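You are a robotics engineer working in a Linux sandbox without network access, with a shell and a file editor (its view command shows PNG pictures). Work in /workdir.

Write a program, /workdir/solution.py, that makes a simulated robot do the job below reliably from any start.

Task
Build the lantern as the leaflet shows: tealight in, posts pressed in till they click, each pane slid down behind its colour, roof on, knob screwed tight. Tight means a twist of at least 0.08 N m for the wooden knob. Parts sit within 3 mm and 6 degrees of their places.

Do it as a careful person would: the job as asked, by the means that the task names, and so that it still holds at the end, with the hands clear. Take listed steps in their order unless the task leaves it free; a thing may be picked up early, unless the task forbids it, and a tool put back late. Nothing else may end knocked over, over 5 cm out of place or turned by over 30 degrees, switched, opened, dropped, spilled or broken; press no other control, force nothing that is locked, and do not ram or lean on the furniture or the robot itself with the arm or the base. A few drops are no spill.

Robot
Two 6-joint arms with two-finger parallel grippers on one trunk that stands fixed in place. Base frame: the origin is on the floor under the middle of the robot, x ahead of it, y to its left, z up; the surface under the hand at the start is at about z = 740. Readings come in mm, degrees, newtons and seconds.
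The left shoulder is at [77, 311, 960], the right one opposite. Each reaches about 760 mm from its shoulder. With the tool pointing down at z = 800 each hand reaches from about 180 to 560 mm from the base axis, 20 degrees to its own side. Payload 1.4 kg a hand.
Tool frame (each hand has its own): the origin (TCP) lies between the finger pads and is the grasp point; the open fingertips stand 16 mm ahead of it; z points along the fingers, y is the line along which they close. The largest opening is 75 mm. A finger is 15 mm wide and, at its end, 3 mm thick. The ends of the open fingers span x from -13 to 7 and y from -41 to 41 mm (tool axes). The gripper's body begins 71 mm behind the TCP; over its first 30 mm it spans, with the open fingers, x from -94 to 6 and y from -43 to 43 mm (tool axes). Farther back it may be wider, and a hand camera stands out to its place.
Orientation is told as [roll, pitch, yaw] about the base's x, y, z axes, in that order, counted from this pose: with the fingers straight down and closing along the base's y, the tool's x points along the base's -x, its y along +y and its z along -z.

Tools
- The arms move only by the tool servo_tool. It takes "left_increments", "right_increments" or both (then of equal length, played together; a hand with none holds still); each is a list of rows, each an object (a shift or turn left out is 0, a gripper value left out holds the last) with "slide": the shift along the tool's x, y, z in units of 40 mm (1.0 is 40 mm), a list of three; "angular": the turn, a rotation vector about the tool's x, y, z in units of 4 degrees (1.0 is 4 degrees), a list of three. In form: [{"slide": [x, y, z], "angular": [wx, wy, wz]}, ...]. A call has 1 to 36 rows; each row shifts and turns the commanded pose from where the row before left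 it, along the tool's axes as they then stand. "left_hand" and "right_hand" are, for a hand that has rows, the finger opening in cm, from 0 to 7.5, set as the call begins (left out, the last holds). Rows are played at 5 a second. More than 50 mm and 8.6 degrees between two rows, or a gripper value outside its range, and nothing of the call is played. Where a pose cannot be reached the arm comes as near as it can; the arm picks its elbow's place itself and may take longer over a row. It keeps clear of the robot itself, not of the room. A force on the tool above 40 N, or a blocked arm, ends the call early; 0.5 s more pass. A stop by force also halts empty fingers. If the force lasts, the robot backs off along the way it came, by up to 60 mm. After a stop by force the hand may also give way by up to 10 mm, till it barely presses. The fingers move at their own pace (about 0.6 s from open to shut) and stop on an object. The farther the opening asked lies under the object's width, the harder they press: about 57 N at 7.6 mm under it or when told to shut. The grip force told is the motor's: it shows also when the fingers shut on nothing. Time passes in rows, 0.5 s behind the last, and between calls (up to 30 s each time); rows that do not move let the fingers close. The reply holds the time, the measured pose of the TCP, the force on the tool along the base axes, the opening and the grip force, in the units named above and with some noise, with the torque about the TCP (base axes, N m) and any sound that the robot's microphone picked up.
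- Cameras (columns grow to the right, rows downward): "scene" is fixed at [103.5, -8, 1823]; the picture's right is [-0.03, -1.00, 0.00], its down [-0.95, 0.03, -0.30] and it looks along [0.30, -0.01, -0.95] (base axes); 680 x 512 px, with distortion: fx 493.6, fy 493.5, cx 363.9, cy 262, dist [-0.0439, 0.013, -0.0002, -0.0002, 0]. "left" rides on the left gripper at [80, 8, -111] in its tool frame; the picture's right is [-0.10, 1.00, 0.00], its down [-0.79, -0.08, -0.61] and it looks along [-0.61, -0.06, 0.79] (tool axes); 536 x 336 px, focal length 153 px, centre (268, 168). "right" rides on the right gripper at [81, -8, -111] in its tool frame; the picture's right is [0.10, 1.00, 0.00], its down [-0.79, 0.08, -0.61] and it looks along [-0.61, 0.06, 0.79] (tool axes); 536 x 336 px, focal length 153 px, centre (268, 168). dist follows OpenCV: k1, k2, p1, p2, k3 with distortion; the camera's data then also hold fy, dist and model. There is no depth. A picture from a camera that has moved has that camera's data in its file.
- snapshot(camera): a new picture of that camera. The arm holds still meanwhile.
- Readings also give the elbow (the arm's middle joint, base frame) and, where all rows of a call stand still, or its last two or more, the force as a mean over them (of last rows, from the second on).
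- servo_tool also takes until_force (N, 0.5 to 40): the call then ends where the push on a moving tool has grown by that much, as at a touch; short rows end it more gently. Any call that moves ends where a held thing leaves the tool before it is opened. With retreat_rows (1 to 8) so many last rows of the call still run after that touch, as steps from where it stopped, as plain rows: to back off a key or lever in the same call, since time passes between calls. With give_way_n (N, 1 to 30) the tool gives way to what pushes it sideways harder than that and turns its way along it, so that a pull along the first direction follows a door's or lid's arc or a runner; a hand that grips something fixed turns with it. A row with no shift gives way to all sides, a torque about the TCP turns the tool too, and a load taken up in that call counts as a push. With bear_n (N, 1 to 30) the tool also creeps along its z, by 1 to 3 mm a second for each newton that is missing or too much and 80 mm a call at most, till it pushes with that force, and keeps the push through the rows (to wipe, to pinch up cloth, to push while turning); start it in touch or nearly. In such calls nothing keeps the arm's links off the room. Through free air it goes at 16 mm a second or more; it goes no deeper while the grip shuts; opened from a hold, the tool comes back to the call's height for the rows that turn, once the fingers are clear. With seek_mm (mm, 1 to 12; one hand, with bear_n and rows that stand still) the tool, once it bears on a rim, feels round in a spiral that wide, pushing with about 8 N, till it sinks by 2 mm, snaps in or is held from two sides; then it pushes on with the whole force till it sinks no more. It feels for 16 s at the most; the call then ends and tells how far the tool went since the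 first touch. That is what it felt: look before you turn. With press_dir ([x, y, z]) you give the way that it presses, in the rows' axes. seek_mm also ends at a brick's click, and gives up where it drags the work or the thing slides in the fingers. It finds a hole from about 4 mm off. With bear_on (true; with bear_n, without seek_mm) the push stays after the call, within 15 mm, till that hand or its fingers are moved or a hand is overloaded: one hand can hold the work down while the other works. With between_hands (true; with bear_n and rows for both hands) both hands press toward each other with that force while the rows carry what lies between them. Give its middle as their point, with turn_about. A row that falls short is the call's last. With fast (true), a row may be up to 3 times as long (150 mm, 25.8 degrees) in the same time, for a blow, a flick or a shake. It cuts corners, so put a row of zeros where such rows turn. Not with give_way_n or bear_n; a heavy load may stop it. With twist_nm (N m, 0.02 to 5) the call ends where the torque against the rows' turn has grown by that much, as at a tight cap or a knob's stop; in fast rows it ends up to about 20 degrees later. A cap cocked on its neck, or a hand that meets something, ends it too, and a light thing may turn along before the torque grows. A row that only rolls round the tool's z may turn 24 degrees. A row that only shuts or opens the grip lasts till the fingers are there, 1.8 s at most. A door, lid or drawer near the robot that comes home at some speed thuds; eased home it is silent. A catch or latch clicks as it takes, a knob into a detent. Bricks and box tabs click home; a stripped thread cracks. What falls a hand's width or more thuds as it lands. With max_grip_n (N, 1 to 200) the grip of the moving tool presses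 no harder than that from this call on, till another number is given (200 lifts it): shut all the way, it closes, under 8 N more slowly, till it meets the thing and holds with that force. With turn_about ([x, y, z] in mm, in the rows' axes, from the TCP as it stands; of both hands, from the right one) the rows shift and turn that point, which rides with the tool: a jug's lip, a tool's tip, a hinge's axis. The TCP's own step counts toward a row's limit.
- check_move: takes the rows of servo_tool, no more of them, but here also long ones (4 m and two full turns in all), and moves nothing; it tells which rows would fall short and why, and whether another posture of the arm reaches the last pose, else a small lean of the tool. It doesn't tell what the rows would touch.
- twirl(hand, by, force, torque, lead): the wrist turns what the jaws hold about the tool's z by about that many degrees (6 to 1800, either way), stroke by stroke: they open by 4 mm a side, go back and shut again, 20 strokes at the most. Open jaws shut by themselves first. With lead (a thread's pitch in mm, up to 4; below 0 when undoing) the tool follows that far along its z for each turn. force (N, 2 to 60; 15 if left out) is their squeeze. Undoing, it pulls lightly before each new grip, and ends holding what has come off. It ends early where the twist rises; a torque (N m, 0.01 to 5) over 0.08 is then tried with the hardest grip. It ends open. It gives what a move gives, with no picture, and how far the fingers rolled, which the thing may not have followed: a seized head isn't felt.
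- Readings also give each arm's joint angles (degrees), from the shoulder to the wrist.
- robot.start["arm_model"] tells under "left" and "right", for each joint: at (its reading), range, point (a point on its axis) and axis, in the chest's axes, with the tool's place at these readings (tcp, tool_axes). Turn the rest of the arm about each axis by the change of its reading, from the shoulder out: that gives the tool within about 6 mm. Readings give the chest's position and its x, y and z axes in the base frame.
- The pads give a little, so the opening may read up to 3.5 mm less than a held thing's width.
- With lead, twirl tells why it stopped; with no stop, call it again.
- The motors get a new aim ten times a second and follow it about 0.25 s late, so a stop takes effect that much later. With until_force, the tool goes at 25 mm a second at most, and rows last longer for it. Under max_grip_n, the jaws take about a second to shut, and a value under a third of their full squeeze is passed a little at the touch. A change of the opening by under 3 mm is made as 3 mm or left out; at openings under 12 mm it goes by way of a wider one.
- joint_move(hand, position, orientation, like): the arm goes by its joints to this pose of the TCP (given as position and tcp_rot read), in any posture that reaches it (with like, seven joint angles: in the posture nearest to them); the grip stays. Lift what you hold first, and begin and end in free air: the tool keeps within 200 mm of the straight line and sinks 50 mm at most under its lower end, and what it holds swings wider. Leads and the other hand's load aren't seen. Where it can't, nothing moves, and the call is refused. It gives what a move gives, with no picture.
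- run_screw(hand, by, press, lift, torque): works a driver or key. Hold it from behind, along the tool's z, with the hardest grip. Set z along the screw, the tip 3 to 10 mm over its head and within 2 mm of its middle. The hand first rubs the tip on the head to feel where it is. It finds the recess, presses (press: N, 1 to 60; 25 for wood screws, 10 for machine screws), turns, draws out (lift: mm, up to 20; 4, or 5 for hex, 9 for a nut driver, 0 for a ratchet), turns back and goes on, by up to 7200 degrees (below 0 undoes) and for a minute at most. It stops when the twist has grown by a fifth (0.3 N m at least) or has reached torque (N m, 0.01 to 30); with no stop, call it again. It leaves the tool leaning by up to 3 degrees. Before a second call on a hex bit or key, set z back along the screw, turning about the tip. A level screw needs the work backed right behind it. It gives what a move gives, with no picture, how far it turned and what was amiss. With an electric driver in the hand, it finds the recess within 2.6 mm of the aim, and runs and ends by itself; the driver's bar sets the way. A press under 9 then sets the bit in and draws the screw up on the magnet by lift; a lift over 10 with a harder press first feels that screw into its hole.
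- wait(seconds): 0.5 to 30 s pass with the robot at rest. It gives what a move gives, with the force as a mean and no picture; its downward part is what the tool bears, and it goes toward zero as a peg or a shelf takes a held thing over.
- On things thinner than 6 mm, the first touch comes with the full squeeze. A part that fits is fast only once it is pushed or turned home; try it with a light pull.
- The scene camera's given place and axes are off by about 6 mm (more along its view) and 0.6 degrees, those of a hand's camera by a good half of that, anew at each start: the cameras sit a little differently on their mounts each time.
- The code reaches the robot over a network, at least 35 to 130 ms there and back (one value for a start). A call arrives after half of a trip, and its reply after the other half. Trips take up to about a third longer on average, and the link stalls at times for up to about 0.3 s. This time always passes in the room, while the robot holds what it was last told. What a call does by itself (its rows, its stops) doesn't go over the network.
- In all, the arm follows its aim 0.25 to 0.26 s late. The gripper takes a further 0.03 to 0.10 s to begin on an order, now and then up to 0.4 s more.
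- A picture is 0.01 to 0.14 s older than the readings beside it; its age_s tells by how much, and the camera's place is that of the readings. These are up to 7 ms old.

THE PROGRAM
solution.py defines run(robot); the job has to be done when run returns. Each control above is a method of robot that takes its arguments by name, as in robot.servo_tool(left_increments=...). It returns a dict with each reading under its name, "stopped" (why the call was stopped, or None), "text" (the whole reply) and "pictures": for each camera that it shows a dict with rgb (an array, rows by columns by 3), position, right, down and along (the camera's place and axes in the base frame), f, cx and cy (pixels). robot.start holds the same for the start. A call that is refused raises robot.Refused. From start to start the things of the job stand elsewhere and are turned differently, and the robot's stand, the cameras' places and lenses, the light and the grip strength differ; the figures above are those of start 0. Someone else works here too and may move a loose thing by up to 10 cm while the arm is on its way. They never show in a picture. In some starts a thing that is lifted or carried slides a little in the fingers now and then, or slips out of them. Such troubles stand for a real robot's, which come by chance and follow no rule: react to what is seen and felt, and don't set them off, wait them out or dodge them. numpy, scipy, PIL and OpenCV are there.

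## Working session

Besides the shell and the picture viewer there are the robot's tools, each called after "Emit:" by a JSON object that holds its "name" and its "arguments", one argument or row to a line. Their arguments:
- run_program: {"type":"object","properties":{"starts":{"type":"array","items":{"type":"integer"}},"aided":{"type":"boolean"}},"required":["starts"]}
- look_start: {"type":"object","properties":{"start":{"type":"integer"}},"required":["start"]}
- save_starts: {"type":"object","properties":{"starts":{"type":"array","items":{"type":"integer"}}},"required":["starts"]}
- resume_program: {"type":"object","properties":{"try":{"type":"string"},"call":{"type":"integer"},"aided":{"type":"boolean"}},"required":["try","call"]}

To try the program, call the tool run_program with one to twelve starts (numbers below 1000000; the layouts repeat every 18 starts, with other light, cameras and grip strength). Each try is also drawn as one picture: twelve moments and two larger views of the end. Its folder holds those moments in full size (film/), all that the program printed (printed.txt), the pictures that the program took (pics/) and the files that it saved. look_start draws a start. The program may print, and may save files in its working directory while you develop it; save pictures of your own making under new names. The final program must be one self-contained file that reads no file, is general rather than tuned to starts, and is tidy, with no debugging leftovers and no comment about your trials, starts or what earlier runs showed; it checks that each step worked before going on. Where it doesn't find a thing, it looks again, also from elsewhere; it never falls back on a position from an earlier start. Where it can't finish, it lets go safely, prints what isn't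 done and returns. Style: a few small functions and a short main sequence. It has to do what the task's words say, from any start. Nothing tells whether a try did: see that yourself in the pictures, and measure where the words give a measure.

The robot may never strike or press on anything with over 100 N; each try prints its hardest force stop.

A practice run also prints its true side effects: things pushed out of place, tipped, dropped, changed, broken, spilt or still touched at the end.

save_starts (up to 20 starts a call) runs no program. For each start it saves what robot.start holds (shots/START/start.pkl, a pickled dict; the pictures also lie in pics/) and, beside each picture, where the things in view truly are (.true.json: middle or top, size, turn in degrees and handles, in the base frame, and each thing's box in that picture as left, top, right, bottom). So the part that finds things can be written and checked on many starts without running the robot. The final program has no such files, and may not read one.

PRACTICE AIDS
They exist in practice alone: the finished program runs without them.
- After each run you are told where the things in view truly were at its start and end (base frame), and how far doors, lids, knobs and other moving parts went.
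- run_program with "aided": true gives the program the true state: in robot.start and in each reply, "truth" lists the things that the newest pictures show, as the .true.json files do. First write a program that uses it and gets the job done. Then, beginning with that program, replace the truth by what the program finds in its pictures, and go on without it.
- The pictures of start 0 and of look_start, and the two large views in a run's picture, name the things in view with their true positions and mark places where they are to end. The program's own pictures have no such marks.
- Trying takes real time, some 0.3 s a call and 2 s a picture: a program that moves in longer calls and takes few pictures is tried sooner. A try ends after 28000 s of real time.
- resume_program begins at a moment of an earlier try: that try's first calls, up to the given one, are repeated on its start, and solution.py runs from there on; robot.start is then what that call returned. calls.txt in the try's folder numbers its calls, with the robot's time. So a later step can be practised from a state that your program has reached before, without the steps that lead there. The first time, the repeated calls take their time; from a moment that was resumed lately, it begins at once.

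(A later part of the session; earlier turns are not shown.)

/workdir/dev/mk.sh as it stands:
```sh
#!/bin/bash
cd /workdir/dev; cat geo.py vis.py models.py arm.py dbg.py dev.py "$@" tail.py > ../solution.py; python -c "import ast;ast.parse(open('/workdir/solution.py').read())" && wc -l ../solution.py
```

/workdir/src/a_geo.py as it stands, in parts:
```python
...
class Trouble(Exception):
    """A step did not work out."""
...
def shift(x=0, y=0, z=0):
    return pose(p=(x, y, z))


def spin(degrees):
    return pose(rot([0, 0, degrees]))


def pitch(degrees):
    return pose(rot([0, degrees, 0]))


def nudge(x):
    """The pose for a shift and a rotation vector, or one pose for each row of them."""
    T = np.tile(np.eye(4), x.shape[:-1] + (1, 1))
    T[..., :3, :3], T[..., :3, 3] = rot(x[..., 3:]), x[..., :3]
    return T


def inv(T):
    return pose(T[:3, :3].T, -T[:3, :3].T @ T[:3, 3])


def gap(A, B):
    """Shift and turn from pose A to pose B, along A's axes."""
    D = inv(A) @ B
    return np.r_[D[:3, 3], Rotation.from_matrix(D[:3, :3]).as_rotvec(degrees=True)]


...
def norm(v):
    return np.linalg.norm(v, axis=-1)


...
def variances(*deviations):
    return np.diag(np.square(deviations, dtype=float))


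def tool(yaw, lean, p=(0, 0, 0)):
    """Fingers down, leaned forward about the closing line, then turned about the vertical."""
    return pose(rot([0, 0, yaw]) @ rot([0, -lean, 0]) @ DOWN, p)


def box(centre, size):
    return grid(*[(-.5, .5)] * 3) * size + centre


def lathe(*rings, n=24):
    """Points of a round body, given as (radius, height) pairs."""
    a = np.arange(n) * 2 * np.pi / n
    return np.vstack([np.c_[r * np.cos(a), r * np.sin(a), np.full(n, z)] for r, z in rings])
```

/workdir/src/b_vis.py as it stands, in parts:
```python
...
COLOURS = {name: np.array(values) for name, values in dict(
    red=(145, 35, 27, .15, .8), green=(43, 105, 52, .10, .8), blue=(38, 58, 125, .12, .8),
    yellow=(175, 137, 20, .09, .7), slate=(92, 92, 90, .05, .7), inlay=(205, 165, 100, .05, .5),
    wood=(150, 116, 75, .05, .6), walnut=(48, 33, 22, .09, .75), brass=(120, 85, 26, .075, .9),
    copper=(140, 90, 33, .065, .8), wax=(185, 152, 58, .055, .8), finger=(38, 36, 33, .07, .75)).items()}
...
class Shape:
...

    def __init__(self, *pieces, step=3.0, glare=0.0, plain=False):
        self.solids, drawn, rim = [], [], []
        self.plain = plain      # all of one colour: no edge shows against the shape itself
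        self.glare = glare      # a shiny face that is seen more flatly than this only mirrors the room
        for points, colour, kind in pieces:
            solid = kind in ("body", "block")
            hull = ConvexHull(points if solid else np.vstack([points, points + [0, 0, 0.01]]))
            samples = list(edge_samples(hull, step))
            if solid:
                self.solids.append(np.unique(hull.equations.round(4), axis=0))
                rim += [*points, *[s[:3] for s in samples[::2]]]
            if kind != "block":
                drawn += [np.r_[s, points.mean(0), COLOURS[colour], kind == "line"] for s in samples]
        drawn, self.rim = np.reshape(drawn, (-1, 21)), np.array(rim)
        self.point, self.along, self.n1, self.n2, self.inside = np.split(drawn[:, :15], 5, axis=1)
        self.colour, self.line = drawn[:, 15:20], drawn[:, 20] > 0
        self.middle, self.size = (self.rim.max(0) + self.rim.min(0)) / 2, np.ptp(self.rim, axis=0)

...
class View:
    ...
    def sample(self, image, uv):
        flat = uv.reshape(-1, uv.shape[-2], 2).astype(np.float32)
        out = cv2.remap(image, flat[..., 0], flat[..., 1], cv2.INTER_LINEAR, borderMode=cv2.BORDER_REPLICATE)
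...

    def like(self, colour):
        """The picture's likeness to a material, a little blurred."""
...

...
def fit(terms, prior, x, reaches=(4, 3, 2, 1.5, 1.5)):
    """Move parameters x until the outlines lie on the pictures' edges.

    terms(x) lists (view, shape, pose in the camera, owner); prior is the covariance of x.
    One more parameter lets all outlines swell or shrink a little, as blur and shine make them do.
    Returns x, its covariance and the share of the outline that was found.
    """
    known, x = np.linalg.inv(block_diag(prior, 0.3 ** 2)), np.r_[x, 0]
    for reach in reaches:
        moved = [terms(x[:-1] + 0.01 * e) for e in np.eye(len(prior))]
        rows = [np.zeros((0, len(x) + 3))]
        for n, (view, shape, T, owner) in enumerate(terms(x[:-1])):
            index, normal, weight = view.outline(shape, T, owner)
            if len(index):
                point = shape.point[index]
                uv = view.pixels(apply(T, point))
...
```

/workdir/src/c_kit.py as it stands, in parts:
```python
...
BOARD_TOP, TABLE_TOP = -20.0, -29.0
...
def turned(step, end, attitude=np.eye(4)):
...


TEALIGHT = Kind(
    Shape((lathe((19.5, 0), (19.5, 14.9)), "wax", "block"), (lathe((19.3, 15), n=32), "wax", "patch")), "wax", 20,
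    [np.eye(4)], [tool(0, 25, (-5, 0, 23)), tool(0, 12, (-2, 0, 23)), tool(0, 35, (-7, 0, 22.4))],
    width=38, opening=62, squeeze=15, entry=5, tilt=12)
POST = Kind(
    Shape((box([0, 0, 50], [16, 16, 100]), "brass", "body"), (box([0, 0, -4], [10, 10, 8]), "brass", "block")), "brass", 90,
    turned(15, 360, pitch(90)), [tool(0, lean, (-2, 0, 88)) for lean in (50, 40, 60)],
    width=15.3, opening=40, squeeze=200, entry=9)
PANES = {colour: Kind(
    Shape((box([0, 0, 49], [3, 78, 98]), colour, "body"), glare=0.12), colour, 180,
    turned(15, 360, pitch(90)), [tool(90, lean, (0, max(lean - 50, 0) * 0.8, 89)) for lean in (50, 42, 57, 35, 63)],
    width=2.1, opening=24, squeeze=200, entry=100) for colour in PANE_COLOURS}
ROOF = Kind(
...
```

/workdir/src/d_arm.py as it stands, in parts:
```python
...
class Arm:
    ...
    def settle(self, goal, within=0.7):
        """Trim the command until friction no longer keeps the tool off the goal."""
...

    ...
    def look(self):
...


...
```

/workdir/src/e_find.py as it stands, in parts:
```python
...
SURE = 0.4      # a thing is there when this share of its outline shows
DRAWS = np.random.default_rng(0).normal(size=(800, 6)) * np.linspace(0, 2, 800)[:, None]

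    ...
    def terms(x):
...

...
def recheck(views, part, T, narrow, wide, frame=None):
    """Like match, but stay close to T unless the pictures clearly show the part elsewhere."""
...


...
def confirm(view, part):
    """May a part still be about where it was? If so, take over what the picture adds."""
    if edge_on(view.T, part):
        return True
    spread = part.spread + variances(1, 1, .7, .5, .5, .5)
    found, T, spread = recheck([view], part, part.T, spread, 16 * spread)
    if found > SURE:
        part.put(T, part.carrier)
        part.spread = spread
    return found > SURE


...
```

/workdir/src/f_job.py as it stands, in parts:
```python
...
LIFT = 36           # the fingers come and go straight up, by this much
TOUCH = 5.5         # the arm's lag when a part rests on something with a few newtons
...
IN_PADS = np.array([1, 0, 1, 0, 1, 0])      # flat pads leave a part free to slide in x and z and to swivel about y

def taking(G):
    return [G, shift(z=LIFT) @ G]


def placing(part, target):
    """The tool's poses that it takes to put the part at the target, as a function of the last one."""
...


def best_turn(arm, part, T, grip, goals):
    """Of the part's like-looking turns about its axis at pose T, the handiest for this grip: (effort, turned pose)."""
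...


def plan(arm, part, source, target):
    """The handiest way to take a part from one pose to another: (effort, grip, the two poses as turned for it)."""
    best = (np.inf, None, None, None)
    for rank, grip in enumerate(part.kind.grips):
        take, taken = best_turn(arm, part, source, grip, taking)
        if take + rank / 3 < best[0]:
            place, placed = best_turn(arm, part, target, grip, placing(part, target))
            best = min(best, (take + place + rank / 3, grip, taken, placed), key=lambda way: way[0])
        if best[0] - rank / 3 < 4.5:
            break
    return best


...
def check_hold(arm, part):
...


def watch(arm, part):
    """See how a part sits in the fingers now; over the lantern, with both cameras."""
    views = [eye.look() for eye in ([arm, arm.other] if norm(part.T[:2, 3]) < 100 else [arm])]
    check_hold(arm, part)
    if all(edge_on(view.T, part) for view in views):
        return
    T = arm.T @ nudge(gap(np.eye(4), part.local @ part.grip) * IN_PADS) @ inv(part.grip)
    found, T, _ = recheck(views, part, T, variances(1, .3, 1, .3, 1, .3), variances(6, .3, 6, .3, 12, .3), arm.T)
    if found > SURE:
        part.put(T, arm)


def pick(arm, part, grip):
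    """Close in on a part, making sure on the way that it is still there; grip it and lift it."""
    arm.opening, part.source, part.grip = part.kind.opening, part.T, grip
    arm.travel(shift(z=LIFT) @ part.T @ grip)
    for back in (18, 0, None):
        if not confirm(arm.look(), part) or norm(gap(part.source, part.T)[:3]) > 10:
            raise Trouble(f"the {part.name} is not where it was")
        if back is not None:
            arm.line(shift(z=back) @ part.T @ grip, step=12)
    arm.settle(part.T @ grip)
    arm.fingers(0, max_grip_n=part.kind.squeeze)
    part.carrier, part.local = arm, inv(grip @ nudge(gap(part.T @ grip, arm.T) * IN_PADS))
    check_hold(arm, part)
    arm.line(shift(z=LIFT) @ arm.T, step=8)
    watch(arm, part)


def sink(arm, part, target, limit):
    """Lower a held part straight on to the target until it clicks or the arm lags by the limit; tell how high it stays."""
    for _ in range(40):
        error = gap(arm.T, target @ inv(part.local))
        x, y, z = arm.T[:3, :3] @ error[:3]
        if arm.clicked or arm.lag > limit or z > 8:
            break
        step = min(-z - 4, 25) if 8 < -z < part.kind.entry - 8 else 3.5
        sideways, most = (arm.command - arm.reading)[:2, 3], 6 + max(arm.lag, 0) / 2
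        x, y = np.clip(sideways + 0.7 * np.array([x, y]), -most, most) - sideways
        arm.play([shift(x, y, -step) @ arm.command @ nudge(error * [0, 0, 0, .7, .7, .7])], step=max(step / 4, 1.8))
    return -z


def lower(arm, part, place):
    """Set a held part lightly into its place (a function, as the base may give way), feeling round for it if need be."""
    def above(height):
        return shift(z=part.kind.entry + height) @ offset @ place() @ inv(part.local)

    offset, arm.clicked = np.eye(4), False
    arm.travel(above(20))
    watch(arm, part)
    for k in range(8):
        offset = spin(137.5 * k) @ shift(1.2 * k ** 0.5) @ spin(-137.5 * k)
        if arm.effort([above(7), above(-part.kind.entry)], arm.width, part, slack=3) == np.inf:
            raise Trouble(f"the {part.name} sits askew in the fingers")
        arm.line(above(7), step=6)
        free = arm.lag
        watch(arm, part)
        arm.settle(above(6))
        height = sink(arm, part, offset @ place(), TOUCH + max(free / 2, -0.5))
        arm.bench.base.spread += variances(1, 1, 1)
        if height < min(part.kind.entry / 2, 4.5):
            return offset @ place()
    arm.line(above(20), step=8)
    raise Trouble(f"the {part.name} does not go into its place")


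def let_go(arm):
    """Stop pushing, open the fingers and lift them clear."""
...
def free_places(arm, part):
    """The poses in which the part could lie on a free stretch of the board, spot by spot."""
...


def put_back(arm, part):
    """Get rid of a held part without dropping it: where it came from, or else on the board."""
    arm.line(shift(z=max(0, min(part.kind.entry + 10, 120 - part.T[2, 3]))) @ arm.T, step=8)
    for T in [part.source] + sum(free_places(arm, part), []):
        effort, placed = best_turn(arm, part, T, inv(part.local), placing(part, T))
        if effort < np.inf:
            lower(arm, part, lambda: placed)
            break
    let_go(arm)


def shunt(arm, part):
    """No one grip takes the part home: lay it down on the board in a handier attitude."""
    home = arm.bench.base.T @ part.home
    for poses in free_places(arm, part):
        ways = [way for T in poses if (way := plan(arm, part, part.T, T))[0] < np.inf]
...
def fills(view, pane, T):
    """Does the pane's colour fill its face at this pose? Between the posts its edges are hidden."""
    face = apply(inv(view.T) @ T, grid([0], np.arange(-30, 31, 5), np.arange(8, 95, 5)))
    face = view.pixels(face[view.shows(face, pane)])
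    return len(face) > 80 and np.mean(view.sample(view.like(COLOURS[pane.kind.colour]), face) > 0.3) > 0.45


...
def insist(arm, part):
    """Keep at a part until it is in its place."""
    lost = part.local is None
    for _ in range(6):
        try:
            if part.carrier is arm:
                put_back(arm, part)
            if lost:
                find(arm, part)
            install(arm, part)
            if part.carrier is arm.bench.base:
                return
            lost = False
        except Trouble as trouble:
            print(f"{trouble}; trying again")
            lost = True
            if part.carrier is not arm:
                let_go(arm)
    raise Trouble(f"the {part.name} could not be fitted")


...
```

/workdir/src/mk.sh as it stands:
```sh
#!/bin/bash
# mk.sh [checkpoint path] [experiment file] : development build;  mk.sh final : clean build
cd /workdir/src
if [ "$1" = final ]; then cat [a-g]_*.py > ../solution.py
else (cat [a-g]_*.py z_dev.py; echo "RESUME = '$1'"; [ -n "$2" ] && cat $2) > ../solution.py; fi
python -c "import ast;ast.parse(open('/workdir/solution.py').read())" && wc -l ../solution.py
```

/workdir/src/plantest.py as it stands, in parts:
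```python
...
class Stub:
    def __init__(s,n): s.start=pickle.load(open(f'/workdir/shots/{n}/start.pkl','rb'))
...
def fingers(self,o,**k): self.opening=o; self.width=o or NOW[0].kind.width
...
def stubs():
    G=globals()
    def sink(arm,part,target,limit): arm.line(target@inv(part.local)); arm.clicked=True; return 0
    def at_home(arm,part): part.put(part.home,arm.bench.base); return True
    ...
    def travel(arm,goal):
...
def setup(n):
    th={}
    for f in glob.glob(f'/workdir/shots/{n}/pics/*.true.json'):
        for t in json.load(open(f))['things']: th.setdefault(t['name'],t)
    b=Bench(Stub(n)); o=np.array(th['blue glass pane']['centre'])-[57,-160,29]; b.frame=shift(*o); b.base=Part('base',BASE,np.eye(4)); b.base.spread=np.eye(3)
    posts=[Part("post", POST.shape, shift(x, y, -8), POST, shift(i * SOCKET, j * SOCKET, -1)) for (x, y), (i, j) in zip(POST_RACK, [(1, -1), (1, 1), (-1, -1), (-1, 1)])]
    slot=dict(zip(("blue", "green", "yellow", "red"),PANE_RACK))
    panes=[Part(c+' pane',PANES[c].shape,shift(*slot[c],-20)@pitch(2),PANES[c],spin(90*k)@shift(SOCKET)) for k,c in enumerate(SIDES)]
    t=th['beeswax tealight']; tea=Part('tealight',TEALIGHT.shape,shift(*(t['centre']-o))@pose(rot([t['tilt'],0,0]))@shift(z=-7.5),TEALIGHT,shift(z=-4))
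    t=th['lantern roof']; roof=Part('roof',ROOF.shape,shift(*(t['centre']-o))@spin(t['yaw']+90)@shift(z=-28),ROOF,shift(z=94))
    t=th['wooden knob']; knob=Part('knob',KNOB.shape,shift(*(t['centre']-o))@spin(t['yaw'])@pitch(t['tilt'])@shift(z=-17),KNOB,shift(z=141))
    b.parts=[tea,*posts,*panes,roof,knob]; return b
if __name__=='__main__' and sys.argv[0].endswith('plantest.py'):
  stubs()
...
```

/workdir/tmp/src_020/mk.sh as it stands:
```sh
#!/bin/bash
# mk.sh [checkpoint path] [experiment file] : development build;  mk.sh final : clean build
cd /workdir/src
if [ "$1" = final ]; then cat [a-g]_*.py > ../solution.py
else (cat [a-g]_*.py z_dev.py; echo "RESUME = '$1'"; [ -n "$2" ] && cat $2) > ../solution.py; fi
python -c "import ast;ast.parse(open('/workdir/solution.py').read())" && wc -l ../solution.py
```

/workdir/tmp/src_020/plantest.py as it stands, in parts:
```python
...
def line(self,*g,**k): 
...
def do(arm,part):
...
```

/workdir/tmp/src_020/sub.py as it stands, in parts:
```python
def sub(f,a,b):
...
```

View /workdir/tmp/a.png

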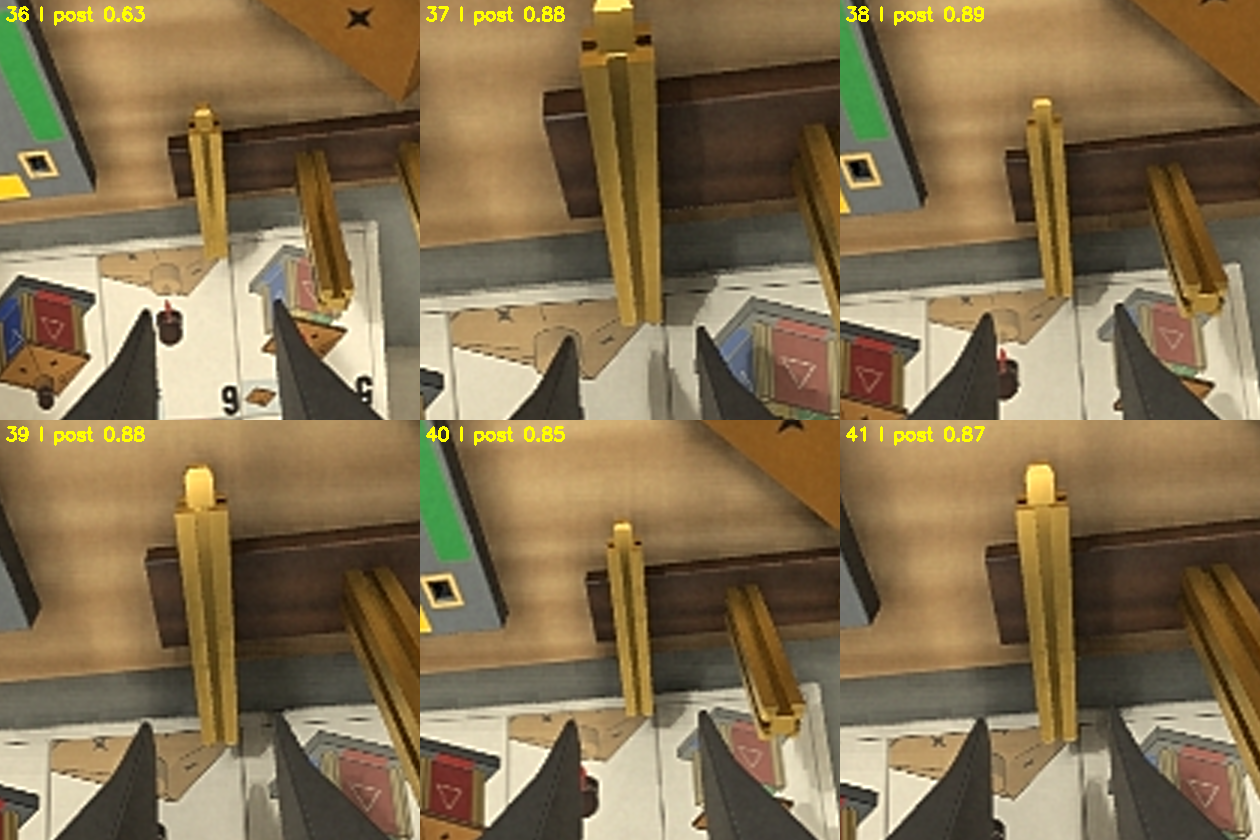

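```bash
cd /workdir/src; cp -r /workdir/src /workdir/tmp/src_030; cat > /workdir/tmp/ed.py <<'EOF'
exec(open('/workdir/src/sub.py').read())
# shapes
sub('b_vis.py','''    def __init__(self, *pieces, step=3.0, glare=0.0, plain=False):
        self.solids, drawn, rim = [], [], []
''','''    def __init__(self, *pieces, step=3.0, glare=0.0, plain=False, swell=0.3):
        self.solids, drawn, rim = [], [], []
        self.swell = swell      # by about this many pixels, blur and shine may set its outline off all round
''')
sub('b_vis.py','''    One more parameter lets all outlines swell or shrink a little, as blur and shine make them do.
''','''    One more parameter lets all outlines swell or shrink a little.
''')
sub('b_vis.py','block_diag(prior, 0.3 ** 2)','block_diag(prior, terms(x)[0][1].swell ** 2)')
sub('c_kit.py','''(lathe((19.3, 15), n=32), "wax", "patch")), "wax", 20,
    [np.eye(4)], [''','''(lathe((18.9, 15), n=32), "wax", "patch"), swell=1),
    "wax", 20, [np.eye(4)], [''')
sub('c_kit.py','''(box([0, 0, -4], [10, 10, 8]), "brass", "block")), "brass", 90,
    turned(15, 360, pitch(90)), [tool(0, lean, (-2, 0, 88)) for lean in (50, 40, 60)],
''','''(box([0, 0, -4], [10, 10, 8]), "brass", "body"), plain=True),
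    "brass", 90, turned(15, 360, pitch(90)),
    [tool(0, lean, (-2, 0, 68)) for lean in (50, 40, 60)] + [tool(0, lean, (-10, 0, z)) @ spin(roll) for roll in (0, 180)
                                                             for lean, z in ((65, 72), (78, 78), (90, 86))],
''')
sub('c_kit.py','''[tool(90, lean, (0, max(lean - 50, 0) * 0.8, 89)) for lean in (50, 42, 57, 35, 63)],
    width=2.1, opening=24,''','''[tool(90, lean, (0, y, 72)) for lean, y in ((35, 0), (43, 6), (27, -3), (50, 12), (18, -8))],
    width=2.1, opening=30,''')
sub('e_find.py','size=(800, 6)) * np.linspace(0, 2, 800)','size=(2000, 6)) * np.linspace(0, 2, 2000)')
sub('e_find.py','''    spread = part.spread + variances(1, 1, .7, .5, .5, .5)
    found, T, spread = recheck([view], part, part.T, spread, 16 * spread)
''','''    spread = part.spread + variances(1, 1, .7, .5, .5, .5)
    found, T, spread = recheck([view], part, part.T, spread, spread + variances(4, 4, .7, 2, 2, 3))
''')
sub('f_job.py','''def taking(G):
''','''def stance(part, T):
    """The pose in which the fingers take a part: a pane leans loosely in its rack and is handier tipped to the robot."""
    racked = part.is_pane and T[2, 2] > 0.99 and T[2, 3] < BOARD_TOP / 2
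    return shift(*T[:3, 3]) @ pitch(-1) @ spin(np.degrees(np.arctan2(T[1, 0], T[0, 0]))) if racked else T


def taking(G):
''')
sub('f_job.py','''        take, taken = best_turn(arm, part, source, grip, taking)
''','''        take, taken = best_turn(arm, part, stance(part, source), grip, taking)
        taken = source @ inv(stance(part, source)) @ taken
''')
sub('f_job.py','variances(6, .3, 6, .3, 12, .3)','variances(8, .3, 8, .3, 12, .3)')
sub('f_job.py','''    arm.opening, part.source, part.grip = part.kind.opening, part.T, grip
    arm.travel(shift(z=LIFT) @ part.T @ grip)
    for back in (18, 0, None):
        if not confirm(arm.look(), part) or norm(gap(part.source, part.T)[:3]) > 10:
            raise Trouble(f"the {part.name} is not where it was")
        if back is not None:
            arm.line(shift(z=back) @ part.T @ grip, step=12)
    arm.settle(part.T @ grip)
    arm.fingers(0, max_grip_n=part.kind.squeeze)
    part.carrier, part.local = arm, inv(grip @ nudge(gap(part.T @ grip, arm.T) * IN_PADS))
''','''    arm.opening, part.source, part.grip = part.kind.opening, stance(part, part.T), grip
    arm.travel(shift(z=LIFT) @ part.source @ grip)
    for back in (18, 0, None):
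        if not confirm(arm.look(), part) or norm(gap(part.source, part.T)[:3]) > 10:
            raise Trouble(f"the {part.name} is not where it was")
        goal = stance(part, part.T) @ grip
        if back is not None:
            arm.line(shift(z=back) @ goal, step=12)
    arm.settle(goal)
    arm.fingers(0, max_grip_n=part.kind.squeeze)
    part.carrier, part.local = arm, inv(grip @ nudge(gap(goal, arm.T) * IN_PADS))
''')
sub('f_job.py','''    """Lower a held part straight on to the target until it clicks or the arm lags by the limit; tell how high it stays."""
    for _ in range(40):
        error = gap(arm.T, target @ inv(part.local))
        x, y, z = arm.T[:3, :3] @ error[:3]
        if arm.clicked or arm.lag > limit or z > 8:
            break
''','''    """Lower a held part on to the target until it clicks, skids off or the arm lags by the limit. Did it get there?"""
    for _ in range(40):
        error = gap(arm.T, target @ inv(part.local))
        x, y, z = target[:3, 3] - part.T[:3, 3]
        skids = arm.lag > TOUCH and np.hypot(x, y) > 4.5
        if arm.clicked or arm.lag > limit or skids or z > 8:
            break
        x, y, z = arm.T[:3, :3] @ error[:3]
''')
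sub('f_job.py','''    return -z

''','''    return -z < min(part.kind.entry / 2, 4.5) and not skids

''')
sub('f_job.py','''    arm.travel(above(20))
    watch(arm, part)
    for k in range(8):
        offset''','''    arm.travel(above(max(20, LIFT - part.kind.entry)))
    for k in range(8):
        watch(arm, part)
        offset''')
sub('f_job.py','''        height = sink(arm, part, offset @ place(), TOUCH + max(free / 2, -0.5))
        arm.bench.base.spread += variances(1, 1, 1)
        if height < min(part.kind.entry / 2, 4.5):
            return offset @ place()
    arm.line(above(20), step=8)
''','''        entered = sink(arm, part, offset @ place(), TOUCH + max(free / 2, -0.5))
        arm.bench.base.spread += variances(1, 1, 1)
        if entered:
            return offset @ place()
        arm.line(shift(z=max(above(10)[2, 3] - arm.T[2, 3], 8)) @ arm.T, step=6)
''')
sub('f_job.py','''    arm.line(shift(z=max(0, min(part.kind.entry + 10, 120 - part.T[2, 3]))) @ arm.T, step=8)
    for T in [part.source] + sum(free_places(arm, part), []):
        effort, placed = best_turn(arm, part, T, inv(part.local), placing(part, T))
        if effort < np.inf:
            lower(arm, part, lambda: placed)
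            break
    let_go(arm)
''','''    arm.line(shift(z=max(0, min(part.kind.entry + 10, 120 - part.T[2, 3]))) @ arm.T, step=8)
    for poses in [[part.source], *free_places(arm, part)]:
        ways = [best_turn(arm, part, T, inv(part.local), placing(part, T)) for T in poses]
        effort, placed = min(ways, key=lambda way: way[0], default=(np.inf, None))
        if effort < np.inf and arm.load:
            with suppress(Trouble):
                lower(arm, part, lambda: placed)
                break
    else:
        if arm.load:
            sink(arm, part, shift(z=TABLE_TOP - part.T[2, 3]) @ part.T, TOUCH)
    let_go(arm)
''')
sub('f_job.py','np.mean(view.sample(view.like(COLOURS[pane.kind.colour]), face) > 0.3) > 0.45','np.median(view.sample(view.like(COLOURS[pane.kind.colour]), face)) > 0.1')
sub('f_job.py','''            if part.carrier is arm:
                put_back(arm, part)
''','''            if part.carrier is arm:
                arm.fingers(0)
                check_hold(arm, part)
                put_back(arm, part)
''')
sub('plantest.py','arm.clicked=True; return 0','arm.clicked=True; return True')
sub('plantest.py','@pitch(2),','@pitch(2.7),')
EOF
python /workdir/tmp/ed.py; time python plantest.py full 1 0 9 7
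```

```text
layout 1 [1 legs 1 0.00 0s]
  tealight     1.0   -0/ 25 [2 legs 4 0.03 0s] -> 2.5   -0/ 25 [ 0.  0. -4.] [4 legs 18 0.00 1s] [1 legs 1 0.00 0s]
  post         0.5   -0/ 50 [4 legs 18 0.10 1s] -> 0.5   -0/ 50 [ 44. -44.  -1.] [1 legs 1 0.00 0s]
  post         0.5   -0/ 50 [4 legs 19 0.09 1s] -> 0.5   -0/ 50 [44. 44. -1.] [1 legs 1 0.00 0s]
  post         0.5   -0/ 50 [4 legs 19 0.08 1s] -> 0.5   -0/ 50 [-44. -44.  -1.] [2 legs 4 0.00 0s]
  post         0.5   -0/ 50 [4 legs 19 0.10 1s] -> 0.5   -0/ 50 [-44.  44.  -1.] [1 legs 1 0.00 0s] [3 legs 25 0.13 2s] [1 legs 1 0.00 0s]
  red pane     0.6   90/ 35 [1 legs 1 0.00 0s] -> 0.7   90/ 35 [-44.   0.   0.] [2 legs 9 0.00 1s] [1 legs 1 0.00 0s]
  green pane   0.9   90/ 35 [4 legs 25 0.11 2s] -> 0.7   -0/ 35 [ 0. 44.  0.] [3 legs 11 0.07 2s]
  blue pane    0.6   90/ 35 [4 legs 21 0.09 2s] -> 0.7   -0/ 35 [ -0. -44.   0.] [2 legs 2 0.10 0s] [1 legs 1 0.00 0s]
  yellow pane  0.5   90/ 50 [4 legs 25 0.12 3s] -> 1.2   90/ 50 [44.  0.  0.] [2 legs 6 0.00 0s] [1 legs 1 0.00 0s]
  roof         0.5    8/ 50 [1 legs 1 0.07 0s] -> 0.5   -0/ 50 [ 0.  0. 94.] [2 legs 6 0.00 0s]
  knob         2.6   90/-15 [2 legs 3 0.06 0s] -> 0.7   15/ 75 [  0.   0. 148.] [2 legs 2 0.00 0s] [2 legs 2 0.00 0s]
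  21s

layout 0 [1 legs 1 0.00 0s]
  tealight     1.0   -0/ 25 [1 legs 1 0.08 0s] -> 2.5   -0/ 25 [ 0.  0. -4.] [3 legs 10 0.04 1s] [1 legs 1 0.00 0s]
  post         0.5   -0/ 50 [4 legs 25 0.11 2s] -> 0.5   -0/ 50 [ 44. -44.  -1.] [1 legs 1 0.00 0s]
  post         0.5   -0/ 50 [4 legs 25 0.10 2s] -> 0.5   -0/ 50 [44. 44. -1.] [1 legs 1 0.00 0s]
  post         0.5   -0/ 50 [4 legs 25 0.12 2s] -> 0.5   -0/ 50 [-44. -44.  -1.] [2 legs 4 0.00 0s]
  post         0.5   -0/ 50 [4 legs 25 0.13 2s] -> 0.5   -0/ 50 [-44.  44.  -1.] [1 legs 1 0.00 0s] [2 legs 25 0.20 2s]
  green pane   0.6   90/ 35 [2 legs 2 0.07 0s] -> 0.7   -0/ 35 [ 0. 44.  0.] [3 legs 13 0.04 2s]
  blue pane    0.5   90/ 35 [3 legs 13 0.07 1s] -> 0.7   -0/ 35 [ -0. -44.   0.] [2 legs 2 0.09 0s] [1 legs 1 0.00 0s]
  red pane     0.7   90/ 35 [3 legs 25 0.12 3s] -> 0.7   90/ 35 [-44.   0.   0.] [2 legs 9 0.07 1s] [1 legs 1 0.00 0s] [1 legs 1 0.00 0s]
  yellow pane  0.5   90/ 35 [4 legs 25 0.10 2s] -> 0.7   90/ 35 [44.  0.  0.] [2 legs 6 0.00 0s] [4 legs 25 0.10 2s]
  roof         0.5  -82/ 50 [1 legs 1 0.00 0s] -> 0.5   -0/ 50 [ 0.  0. 94.] [3 legs 10 0.00 2s]
  knob         1.6  -30/ 40 [2 legs 2 0.09 0s] -> 0.7   -0/ 40 [  0.   0. 148.] [2 legs 2 0.00 0s] [1 legs 1 0.00 0s]
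  25s

layout 9 [1 legs 1 0.00 0s]
  tealight     1.0   60/ 25 [2 legs 2 0.00 0s] -> 2.5   -0/ 25 [ 0.  0. -4.] [4 legs 18 0.08 3s] [1 legs 1 0.00 0s]
  post         0.5   -0/ 50 [4 legs 25 0.11 2s] -> 0.5   -0/ 50 [ 44. -44.  -1.] [1 legs 1 0.00 0s]
  post         0.5   -0/ 50 [4 legs 25 0.12 2s] -> 0.5   -0/ 50 [44. 44. -1.] [1 legs 1 0.00 0s]
  post         0.5   -0/ 50 [4 legs 25 0.09 2s] -> 0.5   -0/ 50 [-44. -44.  -1.] [2 legs 4 0.00 0s]
  post         0.5   -0/ 50 [4 legs 25 0.13 2s] -> 0.5   -0/ 50 [-44.  44.  -1.] [1 legs 1 0.00 0s] [2 legs 9 0.10 1s]
  green pane   0.9   90/ 35 [2 legs 2 0.06 0s] -> 0.7   -0/ 35 [ 0. 44.  0.] [3 legs 11 0.08 1s]
  blue pane    0.5   90/ 35 [4 legs 19 0.10 2s] -> 0.7   -0/ 35 [ -0. -44.   0.] [2 legs 2 0.10 0s] [1 legs 1 0.00 0s]
  red pane     1.1   90/ 35 [4 legs 18 0.09 2s] -> 0.7   90/ 35 [-44.   0.   0.] [3 legs 11 0.00 1s] [1 legs 1 0.00 0s] [1 legs 1 0.00 0s]
  yellow pane  0.5   90/ 35 [4 legs 25 0.11 2s] -> 0.7   90/ 35 [44.  0.  0.] [2 legs 6 0.00 0s] [4 legs 25 0.10 2s]
  roof         0.5   53/ 50 [1 legs 1 0.00 0s] -> 0.5   -0/ 50 [ 0.  0. 94.] [3 legs 10 0.00 1s]
  knob         2.1  -19/ -2 [2 legs 2 0.00 0s] -> 1.3   15/ 88 [  0.   0. 148.] [2 legs 3 0.00 0s] [1 legs 1 0.01 0s]
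  24s

layout 7 [1 legs 1 0.00 0s]
  tealight     1.0   20/ 25 [1 legs 1 0.00 0s] -> 2.5   -0/ 25 [ 0.  0. -4.] [4 legs 18 0.00 2s] [1 legs 1 0.00 0s]
  post         0.5   -0/ 50 [2 legs 9 0.10 1s] -> 0.5   -0/ 50 [ 44. -44.  -1.] [1 legs 1 0.00 0s]
  post         0.5   -0/ 50 [4 legs 25 0.14 2s] -> 0.5   -0/ 50 [44. 44. -1.] [1 legs 1 0.00 0s]
  post         0.5   -0/ 50 [4 legs 19 0.09 1s] -> 0.5   -0/ 50 [-44. -44.  -1.] [2 legs 4 0.00 0s]
  post         0.5   -0/ 50 [4 legs 25 0.11 2s] -> 0.5   -0/ 50 [-44.  44.  -1.] [1 legs 1 0.00 0s] [2 legs 9 0.09 1s] [1 legs 1 0.00 0s]
  red pane     1.0   90/ 35 [1 legs 1 0.00 0s] -> 0.7   90/ 35 [-44.   0.   0.] [2 legs 9 0.00 0s] [1 legs 1 0.00 0s]
  green pane   1.7   90/ 35 [4 legs 25 0.26 1s] -> 0.7   -0/ 35 [ 0. 44.  0.] [3 legs 11 0.08 1s]
  blue pane    0.7   90/ 35 [4 legs 19 0.09 2s] -> 0.7   -0/ 35 [ -0. -44.   0.] [2 legs 3 0.00 0s] [1 legs 1 0.00 0s]
  yellow pane  0.5   90/ 43 [4 legs 18 0.08 2s] -> 0.7   90/ 43 [44.  0.  0.] [2 legs 5 0.00 0s] [4 legs 21 0.03 2s]
  roof         0.5    4/ 50 [2 legs 2 0.00 0s] -> 0.5   -0/ 50 [ 0.  0. 94.] [2 legs 6 0.00 0s]
  knob         2.1   23/ -2 [2 legs 2 0.03 0s] -> 0.9   15/ 88 [  0.   0. 148.] [2 legs 3 0.00 0s] [1 legs 1 0.03 0s]
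  20s
real	1m30.670s
user	1m30.649s
sys	0m0.079s
```

```bash
cd /workdir/src; ./mk.sh
```

```text
1316 ../solution.py
```

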